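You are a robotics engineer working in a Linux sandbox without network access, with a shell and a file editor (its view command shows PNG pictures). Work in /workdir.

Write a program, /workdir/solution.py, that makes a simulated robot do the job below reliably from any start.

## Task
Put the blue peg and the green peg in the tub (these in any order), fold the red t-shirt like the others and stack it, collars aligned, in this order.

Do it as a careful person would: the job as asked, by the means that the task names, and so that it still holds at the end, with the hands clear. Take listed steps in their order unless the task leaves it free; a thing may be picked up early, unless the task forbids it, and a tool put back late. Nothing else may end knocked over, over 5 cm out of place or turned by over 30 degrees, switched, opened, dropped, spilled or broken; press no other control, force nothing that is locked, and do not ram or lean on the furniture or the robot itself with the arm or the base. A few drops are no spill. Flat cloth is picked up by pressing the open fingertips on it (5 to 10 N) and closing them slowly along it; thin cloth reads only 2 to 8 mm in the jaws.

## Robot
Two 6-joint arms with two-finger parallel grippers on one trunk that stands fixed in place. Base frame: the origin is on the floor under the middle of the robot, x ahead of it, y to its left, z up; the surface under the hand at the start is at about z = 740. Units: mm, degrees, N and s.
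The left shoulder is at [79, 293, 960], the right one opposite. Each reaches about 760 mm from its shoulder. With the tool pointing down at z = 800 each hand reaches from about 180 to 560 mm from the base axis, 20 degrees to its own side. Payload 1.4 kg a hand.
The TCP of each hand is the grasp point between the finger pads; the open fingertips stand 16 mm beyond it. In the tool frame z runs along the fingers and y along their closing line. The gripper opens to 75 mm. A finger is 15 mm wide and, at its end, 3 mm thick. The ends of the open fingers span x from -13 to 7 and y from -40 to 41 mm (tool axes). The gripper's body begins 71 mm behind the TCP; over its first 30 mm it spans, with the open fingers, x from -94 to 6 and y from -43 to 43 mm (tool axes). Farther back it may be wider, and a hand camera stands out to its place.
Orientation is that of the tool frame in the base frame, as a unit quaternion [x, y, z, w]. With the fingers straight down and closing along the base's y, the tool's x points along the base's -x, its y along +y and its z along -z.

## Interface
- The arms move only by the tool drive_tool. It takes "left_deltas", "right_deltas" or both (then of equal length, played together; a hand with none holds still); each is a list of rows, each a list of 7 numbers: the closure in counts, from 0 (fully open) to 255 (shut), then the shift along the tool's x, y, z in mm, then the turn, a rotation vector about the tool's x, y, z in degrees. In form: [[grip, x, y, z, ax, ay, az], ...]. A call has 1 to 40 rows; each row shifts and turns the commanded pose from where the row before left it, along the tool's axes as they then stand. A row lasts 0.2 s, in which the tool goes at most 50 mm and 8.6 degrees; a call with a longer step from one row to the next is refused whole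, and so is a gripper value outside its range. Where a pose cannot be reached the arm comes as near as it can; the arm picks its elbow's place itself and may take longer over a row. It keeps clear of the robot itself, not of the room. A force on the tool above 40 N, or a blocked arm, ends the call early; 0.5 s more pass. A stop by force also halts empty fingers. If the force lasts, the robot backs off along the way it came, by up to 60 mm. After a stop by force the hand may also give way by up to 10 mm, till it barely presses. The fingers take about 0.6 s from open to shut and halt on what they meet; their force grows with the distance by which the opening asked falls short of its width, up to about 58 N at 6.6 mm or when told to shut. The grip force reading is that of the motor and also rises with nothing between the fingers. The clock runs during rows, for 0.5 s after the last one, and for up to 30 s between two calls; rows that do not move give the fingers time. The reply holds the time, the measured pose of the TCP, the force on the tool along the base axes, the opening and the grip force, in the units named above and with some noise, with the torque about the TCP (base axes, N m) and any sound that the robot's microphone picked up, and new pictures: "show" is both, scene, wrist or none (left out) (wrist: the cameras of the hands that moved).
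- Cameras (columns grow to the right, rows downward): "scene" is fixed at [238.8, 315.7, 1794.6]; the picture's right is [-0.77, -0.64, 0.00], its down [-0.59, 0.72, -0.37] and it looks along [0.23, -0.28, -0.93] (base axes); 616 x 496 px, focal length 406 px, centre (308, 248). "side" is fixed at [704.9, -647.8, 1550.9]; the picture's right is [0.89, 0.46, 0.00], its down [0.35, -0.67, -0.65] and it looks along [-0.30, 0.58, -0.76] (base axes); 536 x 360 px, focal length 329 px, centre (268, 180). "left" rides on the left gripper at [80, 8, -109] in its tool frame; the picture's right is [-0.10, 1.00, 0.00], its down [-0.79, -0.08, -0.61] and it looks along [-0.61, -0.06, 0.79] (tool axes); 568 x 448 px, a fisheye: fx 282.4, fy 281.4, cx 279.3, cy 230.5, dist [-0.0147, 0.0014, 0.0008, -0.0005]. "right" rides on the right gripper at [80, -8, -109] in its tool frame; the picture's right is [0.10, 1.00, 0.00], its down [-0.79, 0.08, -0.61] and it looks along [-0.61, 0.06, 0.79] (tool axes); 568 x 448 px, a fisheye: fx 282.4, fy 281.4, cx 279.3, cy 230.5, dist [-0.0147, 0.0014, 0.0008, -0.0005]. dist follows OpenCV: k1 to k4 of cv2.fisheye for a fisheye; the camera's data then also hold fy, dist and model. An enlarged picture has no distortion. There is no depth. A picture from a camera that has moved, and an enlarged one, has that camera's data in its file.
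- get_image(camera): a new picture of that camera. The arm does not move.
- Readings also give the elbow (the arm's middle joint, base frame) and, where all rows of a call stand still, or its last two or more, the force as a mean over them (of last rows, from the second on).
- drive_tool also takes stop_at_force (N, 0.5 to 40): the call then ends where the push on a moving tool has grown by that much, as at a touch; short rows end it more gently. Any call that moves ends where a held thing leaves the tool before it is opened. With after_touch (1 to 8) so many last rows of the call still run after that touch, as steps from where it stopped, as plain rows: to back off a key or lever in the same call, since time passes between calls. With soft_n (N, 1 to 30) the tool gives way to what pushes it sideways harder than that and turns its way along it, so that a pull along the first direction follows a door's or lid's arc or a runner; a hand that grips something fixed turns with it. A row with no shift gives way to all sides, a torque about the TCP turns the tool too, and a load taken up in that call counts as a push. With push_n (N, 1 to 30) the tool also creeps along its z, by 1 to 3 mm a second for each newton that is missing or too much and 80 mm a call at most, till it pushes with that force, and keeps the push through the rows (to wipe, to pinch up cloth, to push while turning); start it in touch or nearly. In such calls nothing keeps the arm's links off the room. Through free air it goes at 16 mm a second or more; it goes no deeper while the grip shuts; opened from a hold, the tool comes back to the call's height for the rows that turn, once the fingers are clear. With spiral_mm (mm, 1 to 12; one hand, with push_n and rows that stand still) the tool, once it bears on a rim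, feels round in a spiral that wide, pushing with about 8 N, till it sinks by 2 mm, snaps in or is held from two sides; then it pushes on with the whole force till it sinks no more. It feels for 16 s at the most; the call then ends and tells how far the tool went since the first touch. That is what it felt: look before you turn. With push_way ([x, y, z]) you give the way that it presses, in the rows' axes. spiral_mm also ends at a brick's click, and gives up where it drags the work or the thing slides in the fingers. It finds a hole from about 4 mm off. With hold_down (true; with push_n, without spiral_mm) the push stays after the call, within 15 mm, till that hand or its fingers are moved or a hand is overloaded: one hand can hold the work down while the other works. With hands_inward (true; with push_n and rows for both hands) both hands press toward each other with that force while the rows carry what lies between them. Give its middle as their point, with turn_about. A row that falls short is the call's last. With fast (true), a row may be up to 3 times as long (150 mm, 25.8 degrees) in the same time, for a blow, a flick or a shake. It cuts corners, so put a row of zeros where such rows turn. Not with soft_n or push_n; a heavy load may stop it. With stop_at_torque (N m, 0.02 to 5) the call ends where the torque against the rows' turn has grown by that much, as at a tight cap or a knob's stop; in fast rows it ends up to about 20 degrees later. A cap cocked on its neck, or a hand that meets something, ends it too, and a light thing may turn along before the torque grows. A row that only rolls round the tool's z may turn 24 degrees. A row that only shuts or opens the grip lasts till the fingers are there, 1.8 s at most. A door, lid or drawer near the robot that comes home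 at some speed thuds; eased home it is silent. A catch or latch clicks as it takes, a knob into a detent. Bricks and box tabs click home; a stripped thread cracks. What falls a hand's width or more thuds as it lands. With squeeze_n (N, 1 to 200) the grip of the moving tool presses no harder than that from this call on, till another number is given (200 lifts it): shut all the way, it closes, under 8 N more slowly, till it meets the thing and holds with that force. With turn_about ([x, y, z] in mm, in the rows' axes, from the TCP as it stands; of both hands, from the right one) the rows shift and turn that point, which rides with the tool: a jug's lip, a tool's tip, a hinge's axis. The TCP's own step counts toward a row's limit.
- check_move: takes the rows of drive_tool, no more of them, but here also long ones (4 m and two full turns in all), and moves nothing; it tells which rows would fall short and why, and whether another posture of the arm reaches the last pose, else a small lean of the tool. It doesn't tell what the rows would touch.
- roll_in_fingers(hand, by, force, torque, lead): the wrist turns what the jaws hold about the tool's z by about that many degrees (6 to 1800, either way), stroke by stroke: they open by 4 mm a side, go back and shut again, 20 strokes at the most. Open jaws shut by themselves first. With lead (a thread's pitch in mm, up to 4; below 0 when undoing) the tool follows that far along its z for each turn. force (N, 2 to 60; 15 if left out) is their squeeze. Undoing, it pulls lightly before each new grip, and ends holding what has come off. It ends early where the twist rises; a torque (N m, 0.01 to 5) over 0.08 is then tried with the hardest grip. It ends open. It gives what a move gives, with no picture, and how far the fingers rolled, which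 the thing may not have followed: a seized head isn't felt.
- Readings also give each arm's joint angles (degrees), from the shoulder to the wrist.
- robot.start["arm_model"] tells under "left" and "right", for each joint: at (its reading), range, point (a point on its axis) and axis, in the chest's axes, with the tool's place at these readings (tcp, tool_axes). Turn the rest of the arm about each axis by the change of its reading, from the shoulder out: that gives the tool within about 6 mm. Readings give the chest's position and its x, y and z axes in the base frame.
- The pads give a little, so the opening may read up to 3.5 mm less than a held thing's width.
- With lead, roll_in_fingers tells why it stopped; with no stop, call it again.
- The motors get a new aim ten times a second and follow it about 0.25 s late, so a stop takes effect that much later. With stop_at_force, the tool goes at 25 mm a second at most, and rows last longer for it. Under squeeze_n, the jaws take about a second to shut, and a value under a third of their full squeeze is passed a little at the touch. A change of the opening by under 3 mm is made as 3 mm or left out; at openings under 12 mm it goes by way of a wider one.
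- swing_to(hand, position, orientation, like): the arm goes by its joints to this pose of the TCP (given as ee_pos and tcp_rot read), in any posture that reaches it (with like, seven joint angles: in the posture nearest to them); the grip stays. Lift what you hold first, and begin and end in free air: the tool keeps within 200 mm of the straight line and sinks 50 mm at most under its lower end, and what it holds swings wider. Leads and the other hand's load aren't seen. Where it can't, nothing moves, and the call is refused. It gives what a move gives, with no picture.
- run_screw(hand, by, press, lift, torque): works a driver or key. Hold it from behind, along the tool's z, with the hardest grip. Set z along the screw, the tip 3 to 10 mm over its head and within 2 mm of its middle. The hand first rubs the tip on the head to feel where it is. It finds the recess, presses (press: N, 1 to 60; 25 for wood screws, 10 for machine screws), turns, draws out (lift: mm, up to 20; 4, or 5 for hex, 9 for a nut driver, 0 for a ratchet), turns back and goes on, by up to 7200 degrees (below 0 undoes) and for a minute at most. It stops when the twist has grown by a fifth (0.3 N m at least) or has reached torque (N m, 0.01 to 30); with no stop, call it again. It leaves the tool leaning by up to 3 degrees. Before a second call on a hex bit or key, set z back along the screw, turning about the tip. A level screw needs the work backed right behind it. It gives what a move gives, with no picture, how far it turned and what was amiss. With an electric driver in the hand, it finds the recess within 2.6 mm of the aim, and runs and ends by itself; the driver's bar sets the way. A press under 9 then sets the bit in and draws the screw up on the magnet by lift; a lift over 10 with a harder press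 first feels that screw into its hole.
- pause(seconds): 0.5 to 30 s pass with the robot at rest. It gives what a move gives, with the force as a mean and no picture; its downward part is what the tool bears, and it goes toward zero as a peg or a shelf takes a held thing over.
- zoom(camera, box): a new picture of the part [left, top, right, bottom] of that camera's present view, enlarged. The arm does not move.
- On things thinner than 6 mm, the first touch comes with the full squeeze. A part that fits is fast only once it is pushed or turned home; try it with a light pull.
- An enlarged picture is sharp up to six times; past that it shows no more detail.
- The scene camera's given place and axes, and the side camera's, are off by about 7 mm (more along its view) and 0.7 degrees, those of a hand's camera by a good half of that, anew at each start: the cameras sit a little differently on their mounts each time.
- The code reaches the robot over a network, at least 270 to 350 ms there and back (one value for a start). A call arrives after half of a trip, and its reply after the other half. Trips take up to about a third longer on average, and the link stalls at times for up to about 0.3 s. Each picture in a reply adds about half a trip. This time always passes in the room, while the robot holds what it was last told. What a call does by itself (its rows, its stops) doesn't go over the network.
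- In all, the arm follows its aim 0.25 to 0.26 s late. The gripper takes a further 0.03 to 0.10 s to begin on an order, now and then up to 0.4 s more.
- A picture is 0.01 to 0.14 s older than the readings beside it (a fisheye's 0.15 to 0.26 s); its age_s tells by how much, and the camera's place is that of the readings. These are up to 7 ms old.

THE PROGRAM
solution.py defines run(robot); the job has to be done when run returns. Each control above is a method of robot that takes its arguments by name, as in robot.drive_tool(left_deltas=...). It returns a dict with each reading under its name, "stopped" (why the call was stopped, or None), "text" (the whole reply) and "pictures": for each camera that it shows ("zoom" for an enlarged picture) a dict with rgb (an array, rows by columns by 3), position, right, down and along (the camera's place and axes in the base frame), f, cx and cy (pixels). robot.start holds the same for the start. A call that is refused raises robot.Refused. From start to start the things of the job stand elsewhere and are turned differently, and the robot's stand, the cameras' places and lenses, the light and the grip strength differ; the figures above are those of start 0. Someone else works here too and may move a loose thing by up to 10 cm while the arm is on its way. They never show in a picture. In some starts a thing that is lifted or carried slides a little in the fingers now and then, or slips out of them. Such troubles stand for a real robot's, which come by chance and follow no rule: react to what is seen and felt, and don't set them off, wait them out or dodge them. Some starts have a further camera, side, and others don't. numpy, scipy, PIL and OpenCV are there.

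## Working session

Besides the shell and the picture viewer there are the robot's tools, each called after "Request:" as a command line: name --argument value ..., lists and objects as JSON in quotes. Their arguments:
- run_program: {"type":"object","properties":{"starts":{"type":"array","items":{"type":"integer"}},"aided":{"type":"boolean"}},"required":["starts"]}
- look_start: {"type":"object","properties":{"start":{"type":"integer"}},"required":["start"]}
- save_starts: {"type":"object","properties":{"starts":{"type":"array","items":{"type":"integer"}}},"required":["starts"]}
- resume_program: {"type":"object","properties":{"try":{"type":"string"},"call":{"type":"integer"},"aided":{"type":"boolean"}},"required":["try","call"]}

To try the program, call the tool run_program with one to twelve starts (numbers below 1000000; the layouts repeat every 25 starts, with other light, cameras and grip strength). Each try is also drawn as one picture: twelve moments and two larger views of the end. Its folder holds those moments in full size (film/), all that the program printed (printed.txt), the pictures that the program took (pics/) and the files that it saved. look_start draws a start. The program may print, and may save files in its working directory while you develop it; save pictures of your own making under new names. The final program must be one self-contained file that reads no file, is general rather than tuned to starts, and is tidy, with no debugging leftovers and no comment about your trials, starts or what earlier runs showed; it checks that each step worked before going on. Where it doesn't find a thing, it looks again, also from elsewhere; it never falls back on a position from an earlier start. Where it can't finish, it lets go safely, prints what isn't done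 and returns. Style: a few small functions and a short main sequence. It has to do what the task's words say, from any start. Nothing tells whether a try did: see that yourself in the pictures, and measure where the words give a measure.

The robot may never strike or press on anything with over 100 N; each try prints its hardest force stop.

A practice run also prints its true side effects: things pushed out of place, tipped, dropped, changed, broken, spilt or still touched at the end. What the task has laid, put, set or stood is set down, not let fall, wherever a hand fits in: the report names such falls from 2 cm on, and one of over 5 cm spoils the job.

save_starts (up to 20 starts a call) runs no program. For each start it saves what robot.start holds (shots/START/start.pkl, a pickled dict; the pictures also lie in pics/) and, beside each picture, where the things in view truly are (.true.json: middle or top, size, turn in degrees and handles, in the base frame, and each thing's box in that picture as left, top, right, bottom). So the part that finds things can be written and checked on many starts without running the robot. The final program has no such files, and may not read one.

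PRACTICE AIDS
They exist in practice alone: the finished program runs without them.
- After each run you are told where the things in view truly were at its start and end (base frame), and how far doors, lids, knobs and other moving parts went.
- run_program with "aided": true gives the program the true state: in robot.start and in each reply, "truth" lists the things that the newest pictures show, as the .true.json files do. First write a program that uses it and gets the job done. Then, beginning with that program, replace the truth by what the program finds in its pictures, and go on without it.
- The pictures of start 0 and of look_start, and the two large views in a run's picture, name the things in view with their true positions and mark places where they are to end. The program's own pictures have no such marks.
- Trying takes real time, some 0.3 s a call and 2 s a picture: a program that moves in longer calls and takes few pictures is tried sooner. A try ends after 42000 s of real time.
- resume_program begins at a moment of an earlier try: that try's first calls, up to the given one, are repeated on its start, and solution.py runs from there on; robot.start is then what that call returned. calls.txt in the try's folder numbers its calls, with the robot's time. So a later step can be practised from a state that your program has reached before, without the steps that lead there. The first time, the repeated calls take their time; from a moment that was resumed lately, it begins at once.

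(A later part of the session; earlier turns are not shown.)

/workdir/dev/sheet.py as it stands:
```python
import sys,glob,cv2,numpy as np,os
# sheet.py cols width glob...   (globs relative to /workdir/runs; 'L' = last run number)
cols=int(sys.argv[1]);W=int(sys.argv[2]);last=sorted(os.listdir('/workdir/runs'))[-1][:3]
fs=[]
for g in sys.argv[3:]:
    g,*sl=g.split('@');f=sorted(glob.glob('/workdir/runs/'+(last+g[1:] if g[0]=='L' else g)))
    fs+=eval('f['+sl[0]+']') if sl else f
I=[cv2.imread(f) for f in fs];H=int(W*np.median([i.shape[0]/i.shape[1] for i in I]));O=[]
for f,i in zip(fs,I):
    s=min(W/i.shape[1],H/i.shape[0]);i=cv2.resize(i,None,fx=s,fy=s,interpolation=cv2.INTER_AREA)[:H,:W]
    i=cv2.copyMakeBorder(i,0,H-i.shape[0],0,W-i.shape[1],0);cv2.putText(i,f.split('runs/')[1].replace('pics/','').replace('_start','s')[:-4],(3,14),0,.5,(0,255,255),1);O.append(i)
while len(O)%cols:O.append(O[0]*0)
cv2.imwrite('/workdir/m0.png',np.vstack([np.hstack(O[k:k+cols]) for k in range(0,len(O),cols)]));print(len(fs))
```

Request:
run_program --starts '[200,201,202,203,204,205,206,207,208,209,210,212]' --aided true

```text
start 200: the program ran to its end; ended at 412 s after 177 calls; force stops 0; side effects: none; picture: runs/026_start200/film.png
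truly, at the start (base frame, mm): blue peg middle [430.0, 394.0, 747.0], turned -41.0 degrees; peg tub top [601.0, -387.0, 744.0], turned -83.0 degrees; green peg middle [560.0, 404.0, 747.0], turned -52.0 degrees; red t-shirt middle [444.0, 15.0, 742.0], its own corners (two of the hem, then the upper outer ends) [[677.0, 179.0, 742.0], [674.0, -154.0, 742.0], [326.0, -236.0, 743.0], [332.0, 269.0, 743.0]], the middle of its top edge [241.0, 17.0, 742.0], 100% lying open; black key stem middle [370.0, 795.0, 764.0], turned -90.0 degrees; brass contact rail middle [435.0, 777.0, 755.0], turned -90.0 degrees; black key stem middle [370.0, 830.0, 764.0], turned -90.0 degrees; black key stem middle [370.0, 865.0, 764.0], turned -90.0 degrees; folded yellow t-shirt middle [339.0, -402.0, 771.0], turned -86.0 degrees; black key stem middle [370.0, 900.0, 764.0], turned -90.0 degrees; folded blue t-shirt middle [352.0, -407.0, 750.0], turned -89.0 degrees
truly, at the end (base frame, mm): blue peg middle [610.0, -384.0, 751.0], turned 85.0 degrees; peg tub top [601.0, -387.0, 744.0], turned -83.0 degrees; green peg middle [608.0, -386.0, 766.0], turned 75.0 degrees; red t-shirt middle [334.0, -406.0, 794.0], its own corners (two of the hem, then the upper outer ends) [[393.0, -391.0, 797.0], [383.0, -414.0, 790.0], [386.0, -416.0, 792.0], [400.0, -342.0, 793.0]], the middle of its top edge [444.0, -415.0, 783.0], 29% lying open; white test lead middle [312.0, -664.0, 743.0]; red test lead middle [312.0, -766.0, 743.0]; folded yellow t-shirt middle [337.0, -397.0, 771.0], turned -86.0 degrees; folded blue t-shirt middle [350.0, -403.0, 750.0], turned -89.0 degrees; black key stem middle [370.0, 795.0, 764.0], turned -90.0 degrees; white test plug middle [430.0, -640.0, 746.0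], turned -90.0 degrees; black key stem middle [370.0, 830.0, 764.0], turned -90.0 degrees; white test plug middle [430.0, -688.0, 746.0], turned -90.0 degrees; red test plug middle [430.0, -742.0, 746.0], turned -90.0 degrees; brass contact rail middle [435.0, 777.0, 755.0], turned -90.0 degrees; black key stem middle [370.0, 865.0, 764.0], turned -90.0 degrees; red test plug middle [430.0, -790.0, 746.0], turned -90.0 degrees

start 201: the program ran to its end; ended at 431 s after 185 calls; force stops 0; side effects: none; picture: runs/026_start201/film.png
truly, at the start (base frame, mm): blue peg middle [649.0, 306.0, 747.0], turned 142.0 degrees; peg tub top [574.0, -357.0, 744.0], turned -56.0 degrees; green peg middle [241.0, 252.0, 747.0], turned -48.0 degrees; red t-shirt middle [401.0, -35.0, 742.0], its own corners (two of the hem, then the upper outer ends) [[621.0, 146.0, 742.0], [643.0, -186.0, 742.0], [303.0, -295.0, 743.0], [269.0, 209.0, 743.0]], the middle of its top edge [199.0, -49.0, 742.0], 100% lying open; folded yellow t-shirt middle [276.0, -421.0, 771.0], turned -91.0 degrees; folded blue t-shirt middle [287.0, -430.0, 750.0], turned -93.0 degrees; black key stem middle [320.0, 745.0, 764.0], turned -90.0 degrees; brass contact rail middle [385.0, 727.0, 755.0], turned -90.0 degrees; tub middle [574.0, -357.0, 765.0], turned -56.0 degrees; black key stem middle [320.0, 780.0, 764.0], turned -90.0 degrees; black key stem middle [320.0, 815.0, 764.0], turned -90.0 degrees
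truly, at the end (base frame, mm): blue peg middle [575.0, -349.0, 751.0], turned -71.0 degrees; peg tub top [574.0, -357.0, 744.0], turned -56.0 degrees; green peg middle [598.0, -346.0, 753.0], turned 114.0 degrees; red t-shirt middle [269.0, -422.0, 794.0], its own corners (two of the hem, then the upper outer ends) [[330.0, -401.0, 793.0], [342.0, -454.0, 797.0], [278.0, -437.0, 795.0], [307.0, -344.0, 800.0]], the middle of its top edge [390.0, -419.0, 783.0], 31% lying open; white test lead middle [262.0, -714.0, 743.0]; folded yellow t-shirt middle [276.0, -421.0, 771.0], turned -90.0 degrees; folded blue t-shirt middle [286.0, -430.0, 750.0], turned -93.0 degrees; black key stem middle [320.0, 745.0, 764.0], turned -90.0 degrees; black key stem middle [320.0, 780.0, 764.0], turned -90.0 degrees; red test lead middle [262.0, -816.0, 743.0]; white test plug middle [380.0, -690.0, 746.0], turned -90.0 degrees; brass contact rail middle [385.0, 727.0, 755.0], turned -90.0 degrees; white test plug middle [380.0, -738.0, 746.0], turned -90.0 degrees; red test plug middle [380.0, -792.0, 746.0], turned -90.0 degrees; red test plug middle [380.0, -840.0, 746.0], turned -90.0 degrees

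start 202: the program ran to its end; ended at 443 s after 191 calls; force stops 0; side effects: none; picture: runs/026_start202/film.png
truly, at the start (base frame, mm): blue peg middle [598.0, 302.0, 747.0], turned 85.0 degrees; peg tub top [533.0, -441.0, 744.0], turned -75.0 degrees; green peg middle [237.0, 354.0, 747.0], turned -130.0 degrees; red t-shirt middle [393.0, -10.0, 742.0], its own corners (two of the hem, then the upper outer ends) [[602.0, 184.0, 742.0], [643.0, -146.0, 742.0], [310.0, -274.0, 743.0], [248.0, 226.0, 743.0]], the middle of its top edge [192.0, -35.0, 742.0], 100% lying open; folded yellow t-shirt middle [298.0, -392.0, 771.0], turned -87.0 degrees; black key stem middle [320.0, 795.0, 764.0], turned -90.0 degrees; folded blue t-shirt middle [310.0, -398.0, 750.0], turned -89.0 degrees; brass contact rail middle [385.0, 777.0, 755.0], turned -90.0 degrees; black key stem middle [320.0, 830.0, 764.0], turned -90.0 degrees; black key stem middle [320.0, 865.0, 764.0], turned -90.0 degrees
truly, at the end (base frame, mm): blue peg middle [535.0, -434.0, 751.0], turned -90.0 degrees; peg tub top [533.0, -441.0, 744.0], turned -75.0 degrees; green peg middle [536.0, -436.0, 766.0], turned 92.0 degrees; red t-shirt middle [291.0, -395.0, 795.0], its own corners (two of the hem, then the upper outer ends) [[350.0, -381.0, 789.0], [351.0, -415.0, 789.0], [334.0, -368.0, 799.0], [366.0, -378.0, 789.0]], the middle of its top edge [308.0, -397.0, 804.0], 25% lying open; white test lead middle [262.0, -664.0, 743.0]; red test lead middle [262.0, -766.0, 743.0]; folded yellow t-shirt middle [298.0, -392.0, 771.0], turned -87.0 degrees; folded blue t-shirt middle [310.0, -398.0, 750.0], turned -89.0 degrees; white test plug middle [380.0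, -640.0, 746.0], turned -90.0 degrees; black key stem middle [320.0, 795.0, 764.0], turned -90.0 degrees; white test plug middle [380.0, -688.0, 746.0], turned -90.0 degrees; black key stem middle [320.0, 830.0, 764.0], turned -90.0 degrees; red test plug middle [380.0, -742.0, 746.0], turned -90.0 degrees; brass contact rail middle [385.0, 777.0, 755.0], turned -90.0 degrees; red test plug middle [380.0, -790.0, 746.0], turned -90.0 degrees; brown test plug middle [381.0, -844.0, 746.0], turned -90.0 degrees

start 203: the program ran to its end; ended at 396 s after 176 calls; force stops 0; side effects: none; picture: runs/026_start203/film.png
truly, at the start (base frame, mm): blue peg middle [470.0, 269.0, 747.0], turned -137.0 degrees; peg tub top [647.0, -342.0, 744.0], turned -73.0 degrees; green peg middle [444.0, 348.0, 747.0], turned 159.0 degrees; red t-shirt middle [440.0, -22.0, 742.0], its own corners (two of the hem, then the upper outer ends) [[661.0, 158.0, 742.0], [681.0, -174.0, 742.0], [341.0, -281.0, 743.0], [309.0, 222.0, 743.0]], the middle of its top edge [238.0, -35.0, 742.0], 100% lying open; folded yellow t-shirt middle [355.0, -392.0, 771.0], turned -70.0 degrees; black key stem middle [370.0, 795.0, 764.0], turned -90.0 degrees; folded blue t-shirt middle [368.0, -393.0, 750.0], turned -73.0 degrees; brass contact rail middle [435.0, 777.0, 755.0], turned -90.0 degrees; black key stem middle [370.0, 830.0, 764.0], turned -90.0 degrees
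truly, at the end (base frame, mm): blue peg middle [677.0, -333.0, 751.0], turned 106.0 degrees; peg tub top [647.0, -342.0, 744.0], turned -73.0 degrees; green peg middle [654.0, -333.0, 753.0], turned -80.0 degrees; red t-shirt middle [353.0, -402.0, 794.0], its own corners (two of the hem, then the upper outer ends) [[409.0, -341.0, 790.0], [425.0, -404.0, 791.0], [410.0, -448.0, 791.0], [419.0, -405.0, 803.0]], the middle of its top edge [454.0, -368.0, 783.0], 28% lying open; white test lead middle [312.0, -664.0, 743.0]; red test lead middle [312.0, -766.0, 743.0]; folded yellow t-shirt middle [355.0, -392.0, 771.0], turned -70.0 degrees; black key stem middle [370.0, 795.0, 764.0], turned -90.0 degrees; folded blue t-shirt middle [368.0, -393.0, 750.0], turned -73.0 degrees; black key stem middle [370.0, 830.0, 764.0], turned -90.0 degrees; white test plug middle [430.0, -640.0, 746.0], turned -90.0 degrees; white test plug middle [430.0, -688.0, 746.0], turned -90.0 degrees; black key stem middle [370.0, 865.0, 764.0], turned -90.0 degrees; brass contact rail middle [435.0, 777.0, 755.0], turned -90.0 degrees; red test plug middle [430.0, -742.0, 746.0], turned -90.0 degrees; black key stem middle [370.0, 900.0, 764.0], turned -90.0 degrees

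start 204: the program ran to its end; ended at 327 s after 144 calls; force stops 0; side effects: none; picture: runs/026_start204/film.png
truly, at the start (base frame, mm): blue peg middle [359.0, 389.0, 747.0], turned 166.0 degrees; peg tub top [543.0, -225.0, 744.0], turned -98.0 degrees; green peg middle [628.0, 434.0, 747.0], turned 84.0 degrees; red t-shirt middle [408.0, 96.0, 742.0], its own corners (two of the hem, then the upper outer ends) [[624.0, 283.0, 742.0], [653.0, -49.0, 742.0], [316.0, -165.0, 743.0], [271.0, 338.0, 743.0]], the middle of its top edge [206.0, 78.0, 742.0], 100% lying open; folded yellow t-shirt middle [289.0, -352.0, 771.0], turned -80.0 degrees; tub middle [543.0, -225.0, 765.0], turned -98.0 degrees; folded blue t-shirt middle [302.0, -351.0, 750.0], turned -83.0 degrees
truly, at the end (base frame, mm): blue peg middle [546.0, -231.0, 751.0], turned 84.0 degrees; peg tub top [543.0, -225.0, 744.0], turned -98.0 degrees; green peg middle [548.0, -233.0, 766.0], turned 81.0 degrees; red t-shirt middle [367.0, 32.0, 754.0], its own corners (two of the hem, then the upper outer ends) [[485.0, 85.0, 767.0], [495.0, 38.0, 756.0], [389.0, 93.0, 750.0], [167.0, 17.0, 742.0]], the middle of its top edge [410.0, -30.0, 777.0], 35% lying open; white test lead middle [262.0, -564.0, 743.0]; red test lead middle [262.0, -666.0, 743.0]; white test plug middle [380.0, -588.0, 746.0], turned -90.0 degrees; white test plug middle [380.0, -540.0, 746.0], turned -90.0 degrees; red test plug middle [380.0, -642.0, 746.0], turned -90.0 degrees; folded yellow t-shirt middle [289.0, -352.0, 771.0], turned -80.0 degrees; red test plug middle [380.0, -690.0, 746.0], turned -90.0 degrees; folded blue t-shirt middle [302.0, -351.0, 750.0], turned -83.0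 degrees; brown test plug middle [381.0, -744.0, 746.0], turned -90.0 degrees; brass contact rail middle [385.0, 877.0, 755.0], turned -90.0 degrees

start 205: the program ran to its end; ended at 436 s after 185 calls; force stops 0; side effects: none; picture: runs/026_start205/film.png
truly, at the start (base frame, mm): blue peg middle [537.0, 463.0, 747.0], turned 66.0 degrees; peg tub top [570.0, -248.0, 744.0], turned -79.0 degrees; green peg middle [317.0, 401.0, 747.0], turned 105.0 degrees; red t-shirt middle [399.0, 103.0, 742.0], its own corners (two of the hem, then the upper outer ends) [[618.0, 285.0, 742.0], [641.0, -47.0, 742.0], [302.0, -157.0, 743.0], [267.0, 346.0, 743.0]], the middle of its top edge [197.0, 88.0, 742.0], 100% lying open; black key stem middle [320.0, 895.0, 764.0], turned -90.0 degrees; brass contact rail middle [385.0, 877.0, 755.0], turned -90.0 degrees; folded yellow t-shirt middle [272.0, -333.0, 771.0], turned -92.0 degrees; black key stem middle [320.0, 930.0, 764.0], turned -90.0 degrees; folded blue t-shirt middle [282.0, -344.0, 750.0], turned -95.0 degrees; black key stem middle [320.0, 965.0, 764.0], turned -90.0 degrees; tub middle [570.0, -248.0, 765.0], turned -79.0 degrees; black key stem middle [320.0, 1000.0, 764.0], turned -90.0 degrees
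truly, at the end (base frame, mm): blue peg middle [562.0, -242.0, 751.0], turned -95.0 degrees; peg tub top [569.0, -248.0, 744.0], turned -79.0 degrees; green peg middle [584.0, -255.0, 753.0], turned -100.0 degrees; red t-shirt middle [265.0, -335.0, 795.0], its own corners (two of the hem, then the upper outer ends) [[340.0, -298.0, 793.0], [313.0, -321.0, 791.0], [308.0, -318.0, 792.0], [316.0, -253.0, 786.0]], the middle of its top edge [380.0, -338.0, 783.0], 28% lying open; white test lead middle [262.0, -564.0, 743.0]; red test lead middle [262.0, -666.0, 743.0]; white test plug middle [380.0, -588.0, 746.0], turned -90.0 degrees; white test plug middle [380.0, -540.0, 746.0], turned -90.0 degrees; red test plug middle [380.0, -642.0, 746.0], turned -90.0 degrees; folded yellow t-shirt middle [272.0, -334.0, 771.0], turned -92.0 degrees; red test plug middle [380.0, -690.0, 746.0], turned -90.0 degrees; folded blue t-shirt middle [282.0, -344.0, 750.0], turned -95.0 degrees; brown test plug middle [381.0, -744.0, 746.0], turned -90.0 degrees

start 206: the program ran to its end; ended at 433 s after 193 calls; force stops 0; side effects: none; picture: runs/026_start206/film.png
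truly, at the start (base frame, mm): blue peg middle [425.0, 323.0, 747.0], turned -173.0 degrees; peg tub top [632.0, -323.0, 744.0], turned -61.0 degrees; green peg middle [512.0, 251.0, 747.0], turned 17.0 degrees; red t-shirt middle [476.0, 21.0, 742.0], its own corners (two of the hem, then the upper outer ends) [[703.0, 193.0, 742.0], [711.0, -140.0, 742.0], [367.0, -234.0, 743.0], [355.0, 270.0, 743.0]], the middle of its top edge [273.0, 16.0, 742.0], 100% lying open; black key stem middle [370.0, 795.0, 764.0], turned -90.0 degrees; brass contact rail middle [435.0, 777.0, 755.0], turned -90.0 degrees; black key stem middle [370.0, 830.0, 764.0], turned -90.0 degrees; black key stem middle [370.0, 865.0, 764.0], turned -90.0 degrees; black key stem middle [370.0, 900.0, 764.0], turned -90.0 degrees; folded yellow t-shirt middle [347.0, -464.0, 771.0], turned -110.0 degrees; folded blue t-shirt middle [353.0, -472.0, 750.0], turned -113.0 degrees
truly, at the end (base frame, mm): blue peg middle [645.0, -312.0, 751.0], turned 106.0 degrees; peg tub top [632.0, -323.0, 744.0], turned -61.0 degrees; green peg middle [613.0, -317.0, 753.0], turned -78.0 degrees; red t-shirt middle [333.0, -459.0, 793.0], its own corners (two of the hem, then the upper outer ends) [[434.0, -451.0, 789.0], [396.0, -524.0, 786.0], [368.0, -460.0, 793.0], [362.0, -422.0, 793.0]], the middle of its top edge [438.0, -494.0, 783.0], 30% lying open; white test lead middle [312.0, -664.0, 743.0]; folded yellow t-shirt middle [346.0, -461.0, 771.0], turned -110.0 degrees; red test lead middle [312.0, -766.0, 743.0]; folded blue t-shirt middle [352.0, -470.0, 750.0], turned -113.0 degrees; black key stem middle [370.0, 795.0, 764.0], turned -90.0 degrees; white test plug middle [430.0, -640.0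, 746.0], turned -90.0 degrees; black key stem middle [370.0, 830.0, 764.0], turned -90.0 degrees; white test plug middle [430.0, -688.0, 746.0], turned -90.0 degrees; red test plug middle [430.0, -742.0, 746.0], turned -90.0 degrees; black key stem middle [370.0, 865.0, 764.0], turned -90.0 degrees; brass contact rail middle [435.0, 777.0, 755.0], turned -90.0 degrees; red test plug middle [430.0, -790.0, 746.0], turned -90.0 degrees
solution.py:715: RuntimeWarning: invalid value encountered in arccos
  say('pegaxes',np.degrees([np.arccos(-frame[2,2]),np.arcsin(frame[2,1])]),gap)

start 207: the program ran to its end; ended at 415 s after 185 calls; force stops 0; side effects: none; picture: runs/026_start207/film.png
truly, at the start (base frame, mm): blue peg middle [377.0, 379.0, 747.0], turned -91.0 degrees; peg tub top [577.0, -380.0, 744.0], turned -115.0 degrees; green peg middle [468.0, 396.0, 747.0], turned 31.0 degrees; red t-shirt middle [400.0, 54.0, 742.0], its own corners (two of the hem, then the upper outer ends) [[624.0, 231.0, 742.0], [639.0, -102.0, 742.0], [297.0, -204.0, 743.0], [274.0, 301.0, 743.0]], the middle of its top edge [197.0, 45.0, 742.0], 100% lying open; folded yellow t-shirt middle [319.0, -392.0, 771.0], turned -90.0 degrees; folded blue t-shirt middle [330.0, -400.0, 750.0], turned -92.0 degrees
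truly, at the end (base frame, mm): blue peg middle [588.0, -391.0, 751.0], turned -100.0 degrees; peg tub top [577.0, -380.0, 744.0], turned -115.0 degrees; green peg middle [588.0, -388.0, 766.0], turned 78.0 degrees; red t-shirt middle [311.0, -396.0, 792.0], its own corners (two of the hem, then the upper outer ends) [[373.0, -354.0, 791.0], [374.0, -444.0, 789.0], [360.0, -396.0, 787.0], [368.0, -370.0, 787.0]], the middle of its top edge [432.0, -411.0, 783.0], 34% lying open; white test lead middle [262.0, -614.0, 743.0]; red test lead middle [262.0, -716.0, 743.0]; folded yellow t-shirt middle [320.0, -392.0, 771.0], turned -90.0 degrees; white test plug middle [380.0, -590.0, 746.0], turned -90.0 degrees; white test plug middle [380.0, -638.0, 746.0], turned -90.0 degrees; folded blue t-shirt middle [330.0, -400.0, 750.0], turned -92.0 degrees; red test plug middle [380.0, -692.0, 746.0], turned -90.0 degrees; black key stem middle [320.0, 845.0, 764.0], turned -90.0 degrees; red test plug middle [380.0, -740.0, 746.0], turned -90.0 degrees; black key stem middle [320.0, 880.0, 764.0], turned -90.0 degrees; brass contact rail middle [385.0, 827.0, 755.0], turned -90.0 degrees; brown test plug middle [381.0, -794.0, 746.0], turned -90.0 degrees

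start 208: the program ran to its end; ended at 332 s after 145 calls; force stops 0; side effects: none; picture: runs/026_start208/film.png
truly, at the start (base frame, mm): blue peg middle [493.0, 428.0, 747.0], turned 6.0 degrees; peg tub top [552.0, -446.0, 744.0], turned -110.0 degrees; green peg middle [461.0, 305.0, 747.0], turned -68.0 degrees; red t-shirt middle [426.0, -4.0, 742.0], its own corners (two of the hem, then the upper outer ends) [[647.0, 176.0, 742.0], [667.0, -156.0, 742.0], [327.0, -263.0, 743.0], [296.0, 240.0, 743.0]], the middle of its top edge [223.0, -17.0, 742.0], 100% lying open; black key stem middle [320.0, 795.0, 764.0], turned -90.0 degrees; brass contact rail middle [385.0, 777.0, 755.0], turned -90.0 degrees; black key stem middle [320.0, 830.0, 764.0], turned -90.0 degrees; black key stem middle [320.0, 865.0, 764.0], turned -90.0 degrees; black key stem middle [320.0, 900.0, 764.0], turned -90.0 degrees; folded yellow t-shirt middle [291.0, -449.0, 771.0], turned -78.0 degrees
truly, at the end (base frame, mm): blue peg middle [552.0, -459.0, 751.0], turned -98.0 degrees; peg tub top [552.0, -446.0, 744.0], turned -110.0 degrees; green peg middle [552.0, -452.0, 766.0], turned -99.0 degrees; red t-shirt middle [381.0, -72.0, 754.0], its own corners (two of the hem, then the upper outer ends) [[495.0, -18.0, 756.0], [503.0, -37.0, 757.0], [382.0, -50.0, 763.0], [186.0, -79.0, 741.0]], the middle of its top edge [434.0, -132.0, 778.0], 35% lying open; white test lead middle [262.0, -664.0, 743.0]; folded yellow t-shirt middle [291.0, -449.0, 771.0], turned -78.0 degrees; folded blue t-shirt middle [305.0, -448.0, 750.0], turned -80.0 degrees; red test lead middle [262.0, -766.0, 743.0]; white test plug middle [380.0, -640.0, 746.0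], turned -90.0 degrees; white test plug middle [380.0, -688.0, 746.0], turned -90.0 degrees; red test plug middle [380.0, -742.0, 746.0], turned -90.0 degrees; red test plug middle [380.0, -790.0, 746.0], turned -90.0 degrees; brown test plug middle [381.0, -844.0, 746.0], turned -90.0 degrees

start 209: the program ran to its end; ended at 446 s after 189 calls; force stops 0; side effects: none; picture: runs/026_start209/film.png
truly, at the start (base frame, mm): blue peg middle [570.0, 273.0, 747.0], turned -163.0 degrees; peg tub top [615.0, -415.0, 744.0], turned -60.0 degrees; green peg middle [419.0, 371.0, 747.0], turned 84.0 degrees; red t-shirt middle [446.0, 11.0, 742.0], its own corners (two of the hem, then the upper outer ends) [[680.0, 174.0, 742.0], [675.0, -159.0, 742.0], [327.0, -239.0, 743.0], [335.0, 265.0, 743.0]], the middle of its top edge [243.0, 14.0, 742.0], 100% lying open; black key stem middle [370.0, 795.0, 764.0], turned -90.0 degrees; brass contact rail middle [435.0, 777.0, 755.0], turned -90.0 degrees; black key stem middle [370.0, 830.0, 764.0], turned -90.0 degrees; black key stem middle [370.0, 865.0, 764.0], turned -90.0 degrees; black key stem middle [370.0, 900.0, 764.0], turned -90.0 degrees; folded yellow t-shirt middle [311.0, -453.0, 771.0], turned -92.0 degrees; folded blue t-shirt middle [322.0, -463.0, 750.0], turned -94.0 degrees
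truly, at the end (base frame, mm): blue peg middle [636.0, -413.0, 751.0], turned 102.0 degrees; peg tub top [615.0, -415.0, 744.0], turned -60.0 degrees; green peg middle [612.0, -412.0, 753.0], turned -87.0 degrees; red t-shirt middle [303.0, -462.0, 794.0], its own corners (two of the hem, then the upper outer ends) [[376.0, -448.0, 791.0], [368.0, -500.0, 789.0], [370.0, -453.0, 791.0], [342.0, -450.0, 788.0]], the middle of its top edge [418.0, -465.0, 783.0], 31% lying open; white test lead middle [312.0, -664.0, 743.0]; folded yellow t-shirt middle [311.0, -453.0, 771.0], turned -92.0 degrees; folded blue t-shirt middle [322.0, -463.0, 750.0], turned -94.0 degrees; red test lead middle [312.0, -766.0, 743.0]; white test plug middle [430.0, -640.0, 746.0], turned -90.0 degrees; white test plug middle [430.0, -688.0, 746.0], turned -90.0 degrees; red test plug middle [430.0, -742.0, 746.0], turned -90.0 degrees; brass contact rail middle [435.0, 777.0, 755.0], turned -90.0 degrees

start 210: the program ran to its end; ended at 414 s after 185 calls; force stops 0; side effects: none; picture: runs/026_start210/film.png
truly, at the start (base frame, mm): blue peg middle [411.0, 264.0, 747.0], turned 144.0 degrees; peg tub top [611.0, -296.0, 744.0], turned -98.0 degrees; green peg middle [559.0, 330.0, 747.0], turned 132.0 degrees; red t-shirt middle [453.0, 11.0, 742.0], its own corners (two of the hem, then the upper outer ends) [[663.0, 204.0, 742.0], [702.0, -127.0, 742.0], [368.0, -253.0, 743.0], [309.0, 249.0, 743.0]], the middle of its top edge [252.0, -12.0, 742.0], 100% lying open; black key stem middle [370.0, 795.0, 764.0], turned -90.0 degrees; brass contact rail middle [435.0, 777.0, 755.0], turned -90.0 degrees; black key stem middle [370.0, 830.0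, 764.0], turned -90.0 degrees; black key stem middle [370.0, 865.0, 764.0], turned -90.0 degrees; folded yellow t-shirt middle [342.0, -431.0, 771.0], turned -84.0 degrees; black key stem middle [370.0, 900.0, 764.0], turned -90.0 degrees; folded blue t-shirt middle [356.0, -434.0, 750.0], turned -86.0 degrees; tub middle [611.0, -296.0, 765.0], turned -98.0 degrees
truly, at the end (base frame, mm): blue peg middle [627.0, -302.0, 751.0], turned 100.0 degrees; peg tub top [611.0, -296.0, 744.0], turned -98.0 degrees; green peg middle [619.0, -296.0, 766.0], turned 94.0 degrees; red t-shirt middle [334.0, -427.0, 794.0], its own corners (two of the hem, then the upper outer ends) [[404.0, -393.0, 788.0], [402.0, -469.0, 788.0], [397.0, -407.0, 788.0], [394.0, -364.0, 794.0]], the middle of its top edge [450.0, -409.0, 783.0], 30% lying open; white test lead middle [312.0, -664.0, 743.0]; folded yellow t-shirt middle [340.0, -428.0, 771.0], turned -84.0 degrees; red test lead middle [312.0, -766.0, 743.0]; folded blue t-shirt middle [354.0, -431.0, 750.0], turned -87.0 degrees; black key stem middle [370.0, 795.0, 764.0], turned -90.0 degrees; white test plug middle [430.0, -640.0, 746.0], turned -90.0 degrees; black key stem middle [370.0, 830.0, 764.0], turned -90.0 degrees; white test plug middle [430.0, -688.0, 746.0], turned -90.0 degrees; red test plug middle [430.0, -742.0, 746.0], turned -90.0 degrees; brass contact rail middle [435.0, 777.0, 755.0], turned -90.0 degrees; red test plug middle [430.0, -790.0, 746.0], turned -90.0 degrees

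start 212: the program ran to its end; ended at 432 s after 185 calls; force stops 0; side effects: none; picture: runs/026_start212/film.png
truly, at the start (base frame, mm): blue peg middle [476.0, 258.0, 747.0], turned -121.0 degrees; peg tub top [635.0, -388.0, 744.0], turned -109.0 degrees; green peg middle [372.0, 262.0, 747.0], turned 29.0 degrees; red t-shirt middle [386.0, -73.0, 742.0], its own corners (two of the hem, then the upper outer ends) [[616.0, 95.0, 742.0], [619.0, -237.0, 742.0], [273.0, -326.0, 743.0], [269.0, 178.0, 743.0]], the middle of its top edge [183.0, -75.0, 742.0], 100% lying open; brass contact rail middle [385.0, 727.0, 755.0], turned -90.0 degrees; black key stem middle [320.0, 745.0, 764.0], turned -90.0 degrees; black key stem middle [320.0, 780.0, 764.0], turned -90.0 degrees; black key stem middle [320.0, 815.0, 764.0], turned -90.0 degrees; black key stem middle [320.0, 850.0, 764.0], turned -90.0 degrees; folded yellow t-shirt middle [290.0, -488.0, 771.0], turned -67.0 degrees; folded blue t-shirt middle [302.0, -491.0, 750.0], turned -70.0 degrees
truly, at the end (base frame, mm): blue peg middle [639.0, -395.0, 751.0], turned -108.0 degrees; peg tub top [635.0, -388.0, 744.0], turned -109.0 degrees; green peg middle [656.0, -406.0, 751.0], turned 71.0 degrees; red t-shirt middle [283.0, -499.0, 793.0], its own corners (two of the hem, then the upper outer ends) [[317.0, -439.0, 790.0], [314.0, -499.0, 790.0], [333.0, -460.0, 788.0], [331.0, -491.0, 793.0]], the middle of its top edge [398.0, -471.0, 783.0], 31% lying open; folded yellow t-shirt middle [290.0, -488.0, 771.0], turned -67.0 degrees; white test lead middle [262.0, -714.0, 743.0]; folded blue t-shirt middle [302.0, -491.0, 750.0], turned -70.0 degrees; black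 key stem middle [320.0, 745.0, 764.0], turned -90.0 degrees; black key stem middle [320.0, 780.0, 764.0], turned -90.0 degrees; red test lead middle [262.0, -816.0, 743.0]; white test plug middle [380.0, -690.0, 746.0], turned -90.0 degrees; brass contact rail middle [385.0, 727.0, 755.0], turned -90.0 degrees; white test plug middle [380.0, -738.0, 746.0], turned -90.0 degrees; red test plug middle [380.0, -792.0, 746.0], turned -90.0 degrees; red test plug middle [380.0, -840.0, 746.0], turned -90.0 degrees
```

```bash
cd /workdir/dev; for d in $(ls -d ../runs/026_* | sort -t t -k3 -n); do echo "== ${d#*start} $(head -1 $d/log.txt | cut -c9- | tr -d "' {}")"; grep -E "TROUBLE|FAIL|Trouble:|Error|MISSED|BRUSH|shoulders |depth |hem seen|PACKET|TRUTH packet|TRUTH strip|RESULT|pegaxes|PLAN over" $d/log.txt | grep -v grip_sh | sed 's/^\[[ 0-9]*\]//' | cut -c1-105 | tr '\n' '|'; echo; grep LOOK $d/log.txt | tail -1 | cut -c13-;  grep "TRUTH final" $d/log.txt | tail -1 | cut -c21-140; done
```

```text
== 200 
 pegaxes [0. 0.] 50.0| pegaxes [0. 0.] 50.0| pegaxes [2.  1.8] 50.0| pegaxes [0. 0.] 50.0| TRUTH strip top 32.0 mid (0 0 8) neck (-196 10 2) hem (198 -3 22) (204 -9 12) slv (-110 37 17) (-114 -48| shoulders [ 19.6  76.   16.3 -74.3]| depth 34 14| hem seen [213.4  -1. ] -1 (-92, 65)| TRUTH packet top 54.0 mid (0 0 16) neck (88 3 4) hem (49 0 14) (55 -8 8) slv (56 -11 19) (70 53 12) | PACKET [415.1  -5. ] -3.0 [224.5 193.4] fill 0.87 sides 90 -95| PLAN over [105.  -0.] 0.5| RESULT [4.9 3.9] [ 6.2 12.4] -2.6|
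 [229.3  12.7] -1.0 [96 93 86 88 87 84 80 77] [85 92 93 92 91 87 80 78]
top 31.0 mid (-3 -8 12) neck (105 -25 1) hem (56 2 15) (44 -20 8) slv (47 -22 10) (66 50 11) 
== 201 
 pegaxes [26.   3.5] 58.05955514059134| pegaxes [0. 0.] 50.0| pegaxes [0. 0.] 50.0| pegaxes [0. 0.] 50.0| TRUTH strip top 28.0 mid (0 0 7) neck (-196 -15 2) hem (204 16 13) (217 -10 17) slv (-111 51 22) (-109 -| shoulders [ 15.7  71.   17.8 -76. ]| depth 35 14| hem seen [217.2  -2.5] -3 (-81, 94)| TRUTH packet top 43.0 mid (0 0 15) neck (121 2 2) hem (59 17 11) (72 -16 12) slv (2 -13 9) (39 75 17) | PACKET [420.8 -45.1] 0.8 [241.9 203.8] fill 0.88 sides 100 -101| PLAN over [96. -0.] 1| RESULT [-30.8  -7.1] [-6.3 12.7] -0.4| FAILED Traceback (most recent call last):|<run_path>.Trouble: the red t-shirt does not lie square on the pile|
 [226.1 -47.7] 3.0 [85 87 87 87 84 83 80 81] [94 94 91 94 93 95 92 91]
top 39.0 mid (-7 -1 12) neck (114 2 1) hem (54 20 11) (66 -32 15) slv (2 -16 13) (31 77 18) 
== 202 line:72,spread:10,brush:14
 pegaxes [10.  -9.3] 50.0| pegaxes [0. 0.] 50.0| pegaxes [0. 0.] 50.0| pegaxes [0. 0.] 50.0| TRUTH strip top 35.0 mid (0 0 8) neck (-196 -29 2) hem (200 43 16) (200 27 16) slv (-113 19 17) (-82 -76| shoulders [ 17.5  75.7  16.  -71.9]| depth 55 14| hem seen [195.9  -9.9] -17 (-88, -44)| TRUTH packet top 60.0 mid (0 0 16) neck (9 8 28) hem (60 14 7) (57 -4 14) slv (29 39 14) (72 19 9) | PACKET [394.  -25.2] 7.1 [190.3 204.9] fill 0.89 sides 97 -99| BRUSH| TRUTH packet top 59.0 mid (0 0 15) neck (22 4 28) hem (59 13 7) (55 -6 14) slv (30 38 14) (71 18 9) | PACKET [517.3  -2.2] 5.5 [195.3 203.7] fill 0.89 sides 99 -98| PLAN over [105.   0.] 0.5| RESULT [  2.1 -17.4] [-32.4  -4.9] 0.2| FAILED Traceback (most recent call last):|<run_path>.Trouble: the red t-shirt does not lie square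 on the pile|
 [228.7 -49.5] 11.0 [89 89 88 89 89 84 77 74] [79 94 95 96 97 98 93 88]
top 47.0 mid (-7 -2 13) neck (9 -5 22) hem (52 8 7) (51 -25 7) slv (37 22 17) (68 10 7) 
== 203 line:72,spread:10
 pegaxes [0. 0.] 50.0| pegaxes [0. 0.] 50.0| pegaxes [0. 0.] 50.0| pegaxes [0. 0.] 50.0| TRUTH strip top 36.0 mid (0 0 8) neck (-193 -21 2) hem (213 20 15) (199 8 12) slv (-122 48 22) (-107 -64| shoulders [ 19.8  76.   18.5 -72. ]| depth 53 14| hem seen [189.6  -3. ] 1 (-79, 85)| TRUTH packet top 48.0 mid (0 0 15) neck (108 2 2) hem (75 18 9) (60 0 10) slv (40 -51 9) (37 -29 25) | PACKET [411.1 -18.6] 2.7 [221.1 184.8] fill 0.9 sides 91 -90| PLAN over [105.   0.] 0| RESULT [13.  -7.7] [6.4 3.7] 1.2|
 [233.8 -38. ] 5.2 [94 91 89 90 89 85 80 77] [86 85 84 81 82 84 83 79]
top 37.0 mid (-5 -8 12) neck (101 -11 1) hem (68 29 8) (61 -35 9) slv (32 -71 9) (55 -34 21) 
== 204 
 pegaxes [0. 0.] 50.0| pegaxes [0. 0.] 50.0| pegaxes [26.  -6.2] 64.14997005862303| pegaxes [0. 0.] 50.0| TRUTH strip top 36.0 mid (0 0 9) neck (-195 -9 2) hem (209 36 28) (211 -14 25) slv (-104 30 14) (-115 -6| shoulders [ 22.3  76.   19.  -76. ]| depth 32 6| hem seen [213.9   2.9] 32 (-109, 46)| TRUTH packet top 56.0 mid (0 0 14) neck (43 -62 37) hem (118 53 27) (128 6 16) slv (22 61 10) (-200 -15 | PACKET [333.9  29.7] 16.5 [344.4 205.6] fill 0.73 sides 86 -64| FAILED Traceback (most recent call last):|<run_path>.Trouble: the red t-shirt is not folded neatly|
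 [206.7  77.8] 3.9 [95 88 87 86 85 83 80 78] [92 99 98 95 92 84 76 70]
top 14.0 mid (143 364 -28) neck (175 296 -5) hem (268 396 -15) (270 348 -26) slv (175 420 -32) (-56 384 -40) 
== 205 
 pegaxes [ 6.  -2.9] 50.0| pegaxes [0. 0.] 50.0| pegaxes [0. 0.] 50.0| pegaxes [0. 0.] 50.0| TRUTH strip top 33.0 mid (0 0 8) neck (-195 -12 2) hem (215 53 22) (186 48 9) slv (-114 17 16) (-99 -67 | shoulders [ 20.5  76.   15.9 -70.9]| depth 34 -6| hem seen [211.9  12. ] 2 (-91, 57)| TRUTH packet top 49.0 mid (0 0 16) neck (116 15 3) hem (73 32 11) (42 24 7) slv (31 27 14) (47 81 7) | PACKET [388.3  92.5] 5.4 [237.6 189.4] fill 0.87 sides 85 -94| PLAN over [100.   0.] 0| RESULT [-7.6  3.3] [ 0.4 10.1] 0.1|
 [201.2  77.4] 4.8 [95 91 87 88 89 89 88 87] [82 91 92 88 82 71 60 56]
top 37.0 mid (-6 -1 13) neck (108 0 1) hem (66 38 11) (40 14 9) slv (35 17 10) (41 82 4) 
== 206 
 pegaxes [nan  0.] 50.0| pegaxes [nan  0.] 50.0| pegaxes [0. 0.] 50.0| pegaxes [0. 0.] 50.0| TRUTH strip top 34.0 mid (0 0 7) neck (-196 -1 2) hem (212 23 13) (214 0 17) slv (-108 52 13) (-117 -60 | shoulders [ 22.8  76.   18.  -72.3]| depth 32 14| MISSED| MISSED| hem seen [203.8   2.8] 12 (-82, 91)| TRUTH packet top 35.0 mid (0 0 14) neck (114 4 2) hem (82 9 10) (82 -18 13) slv (21 14 12) (8 47 9) | PACKET [420.7  35.5] 4.7 [232.7 209.7] fill 0.88 sides 103 -103| PLAN over [105.  60.] 1| RESULT [-4.3 -3. ] [-12.3  22.7] 4.2|
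 [226.3  10. ] 2.0 [96 92 87 84 86 86 91 89] [85 91 93 94 92 88 82 79]
top 30.0 mid (-12 -2 11) neck (97 0 1) hem (79 39 7) (68 -42 4) slv (20 8 11) (1 42 11) 
== 207 line:72,spread:10,brush:23
 pegaxes [0. 0.] 50.0| pegaxes [0. 0.] 50.0| pegaxes [0. 0.] 50.0| pegaxes [0. 0.] 50.0| TRUTH strip top 29.0 mid (0 0 7) neck (-197 -9 2) hem (210 34 16) (213 -3 15) slv (-110 43 10) (-108 -54| shoulders [ 22.8  76.   16.6 -75.9]| depth 52 14| hem seen [190.6   0.8] -1 (-108, 73)| TRUTH packet top 50.0 mid (0 0 14) neck (113 13 2) hem (60 22 8) (60 -24 8) slv (24 15 9) (51 7 5) | PACKET [412.7  38.4] 1.5 [236.7 208.1] fill 0.87 sides 101 -102| PLAN over [105.   0.] 0| RESULT [ -4.4 -16.6] [ 8.4 18.9] -0.9|
 [219.2  38.1] 4.5 [98 96 91 91 93 93 90 89] [88 93 95 96 95 93 89 87]
top 32.0 mid (-9 -4 10) neck (112 -18 1) hem (53 38 9) (54 -52 7) slv (40 -3 5) (48 22 5) 
== 208 
 pegaxes [0. 0.] 50.0| pegaxes [0. 0.] 50.0| pegaxes [0. 0.] 50.0| pegaxes [0. 0.] 50.0| TRUTH strip top 26.0 mid (0 0 7) neck (-194 -10 2) hem (208 30 16) (210 15 17) slv (-113 47 12) (-108 -6| shoulders [ 21.7  76.   21.4 -75.2]| depth 32 14| hem seen [217.6   7.9] 19 (-126, 43)| TRUTH packet top 57.0 mid (0 0 14) neck (53 -60 38) hem (114 54 16) (122 35 17) slv (1 22 23) (-195 -7 1| PACKET [352.8 -66.1] 12.4 [344.4 206.9] fill 0.72 sides 85 -56| FAILED Traceback (most recent call last):|<run_path>.Trouble: the red t-shirt is not folded neatly|
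 [226.  -14.4] 3.9 [100  95  91  93  93  94  93  92] [89 89 91 92 89 83 76 75]
top 15.0 mid (166 350 -28) neck (205 280 -4) hem (289 379 -26) (293 358 -25) slv (171 371 -19) (-25 383 -41) 
== 209 
 pegaxes [12.  -2.7] 50.0| pegaxes [0. 0.] 50.0| pegaxes [0. 0.] 50.0| pegaxes [0. 0.] 50.0| TRUTH strip top 26.0 mid (0 0 7) neck (-195 10 2) hem (216 7 17) (207 -8 17) slv (-98 61 11) (-120 -51 2| shoulders [ 22.1  76.   18.1 -70. ]| depth 32 14| MISSED| hem seen [206.3  -1.8] 1 (-87, 81)| TRUTH packet top 64.0 mid (0 0 16) neck (60 -15 43) hem (76 13 15) (67 -10 13) slv (22 32 22) (36 7 5) | PACKET [398.4   0.8] 2.7 [215.6 195.2] fill 0.84 sides 95 -94| PLAN over [105.   0.] 1| RESULT [  2.6 -12.9] [ 1.7 18.1] 2.1|
 [217.1   7.2] -0.4 [99 95 89 84 86 87 85 84] [82 86 90 93 92 90 84 81]
top 35.0 mid (-7 -9 12) neck (107 -8 1) hem (64 7 9) (58 -44 7) slv (58 2 9) (30 4 6) 
== 210 line:72,spread:10
 pegaxes [0. 0.] 50.0| pegaxes [0. 0.] 50.0| pegaxes [4.  2.1] 50.0| pegaxes [0. 0.] 50.0| TRUTH strip top 33.0 mid (0 0 7) neck (-193 -11 2) hem (209 41 11) (214 8 14) slv (-114 40 9) (-115 -62 | shoulders [ 23.8  76.   22.  -74.3]| depth 49 14| hem seen [189.5   7.7] 0 (-105, 73)| TRUTH packet top 44.0 mid (0 0 14) neck (92 21 12) hem (69 14 8) (69 -20 9) slv (31 36 23) (63 51 10) | PACKET [404.8  -1.7] 5.1 [216.5 195. ] fill 0.89 sides 93 -95| PLAN over [105.  -0.] 0.5| RESULT [7.3 0.8] [ 5.7 18.7] 1.6|
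 [227.  -13.7] 4.0 [99 96 87 86 89 95 97 95] [89 88 92 91 89 84 79 77]
top 33.0 mid (-5 1 12) neck (111 7 1) hem (67 28 6) (57 -47 6) slv (58 14 6) (60 58 12) 
== 212 
 pegaxes [0. 0.] 50.0| pegaxes [0. 0.] 50.0| pegaxes [0. 0.] 50.0| pegaxes [0. 0.] 50.0| TRUTH strip top 39.0 mid (0 0 8) neck (-195 -5 2) hem (216 9 17) (181 -9 16) slv (-109 45 23) (-112 -31 | shoulders [ 19.1  76.   21.1 -76. ]| depth 32 14| hem seen [214.1   0.1] -11 (-71, 95)| TRUTH packet top 38.0 mid (0 0 14) neck (118 -4 2) hem (62 14 10) (30 -11 7) slv (49 19 11) (33 -13 21) | PACKET [405.5 -73.1] -1.2 [238.2 193.9] fill 0.9 sides 94 -92| PLAN over [58. -0.] 0.5| RESULT [-2.5 -7.7] [-0.9 10.1] -1.3|
 [213.8 -86.3] 0.7 [92 95 93 94 94 91 84 81] [94 93 89 90 90 90 85 80]
top 34.0 mid (-10 -7 11) neck (106 -26 1) hem (43 34 8) (17 -19 8) slv (50 8 6) (36 -18 11) 
```

```bash
cd /workdir/dev; python3 sheet.py 6 300 '026_*/packet0.png' '026_*/packet.png' '026_*/final.png'
```

```text
23
```

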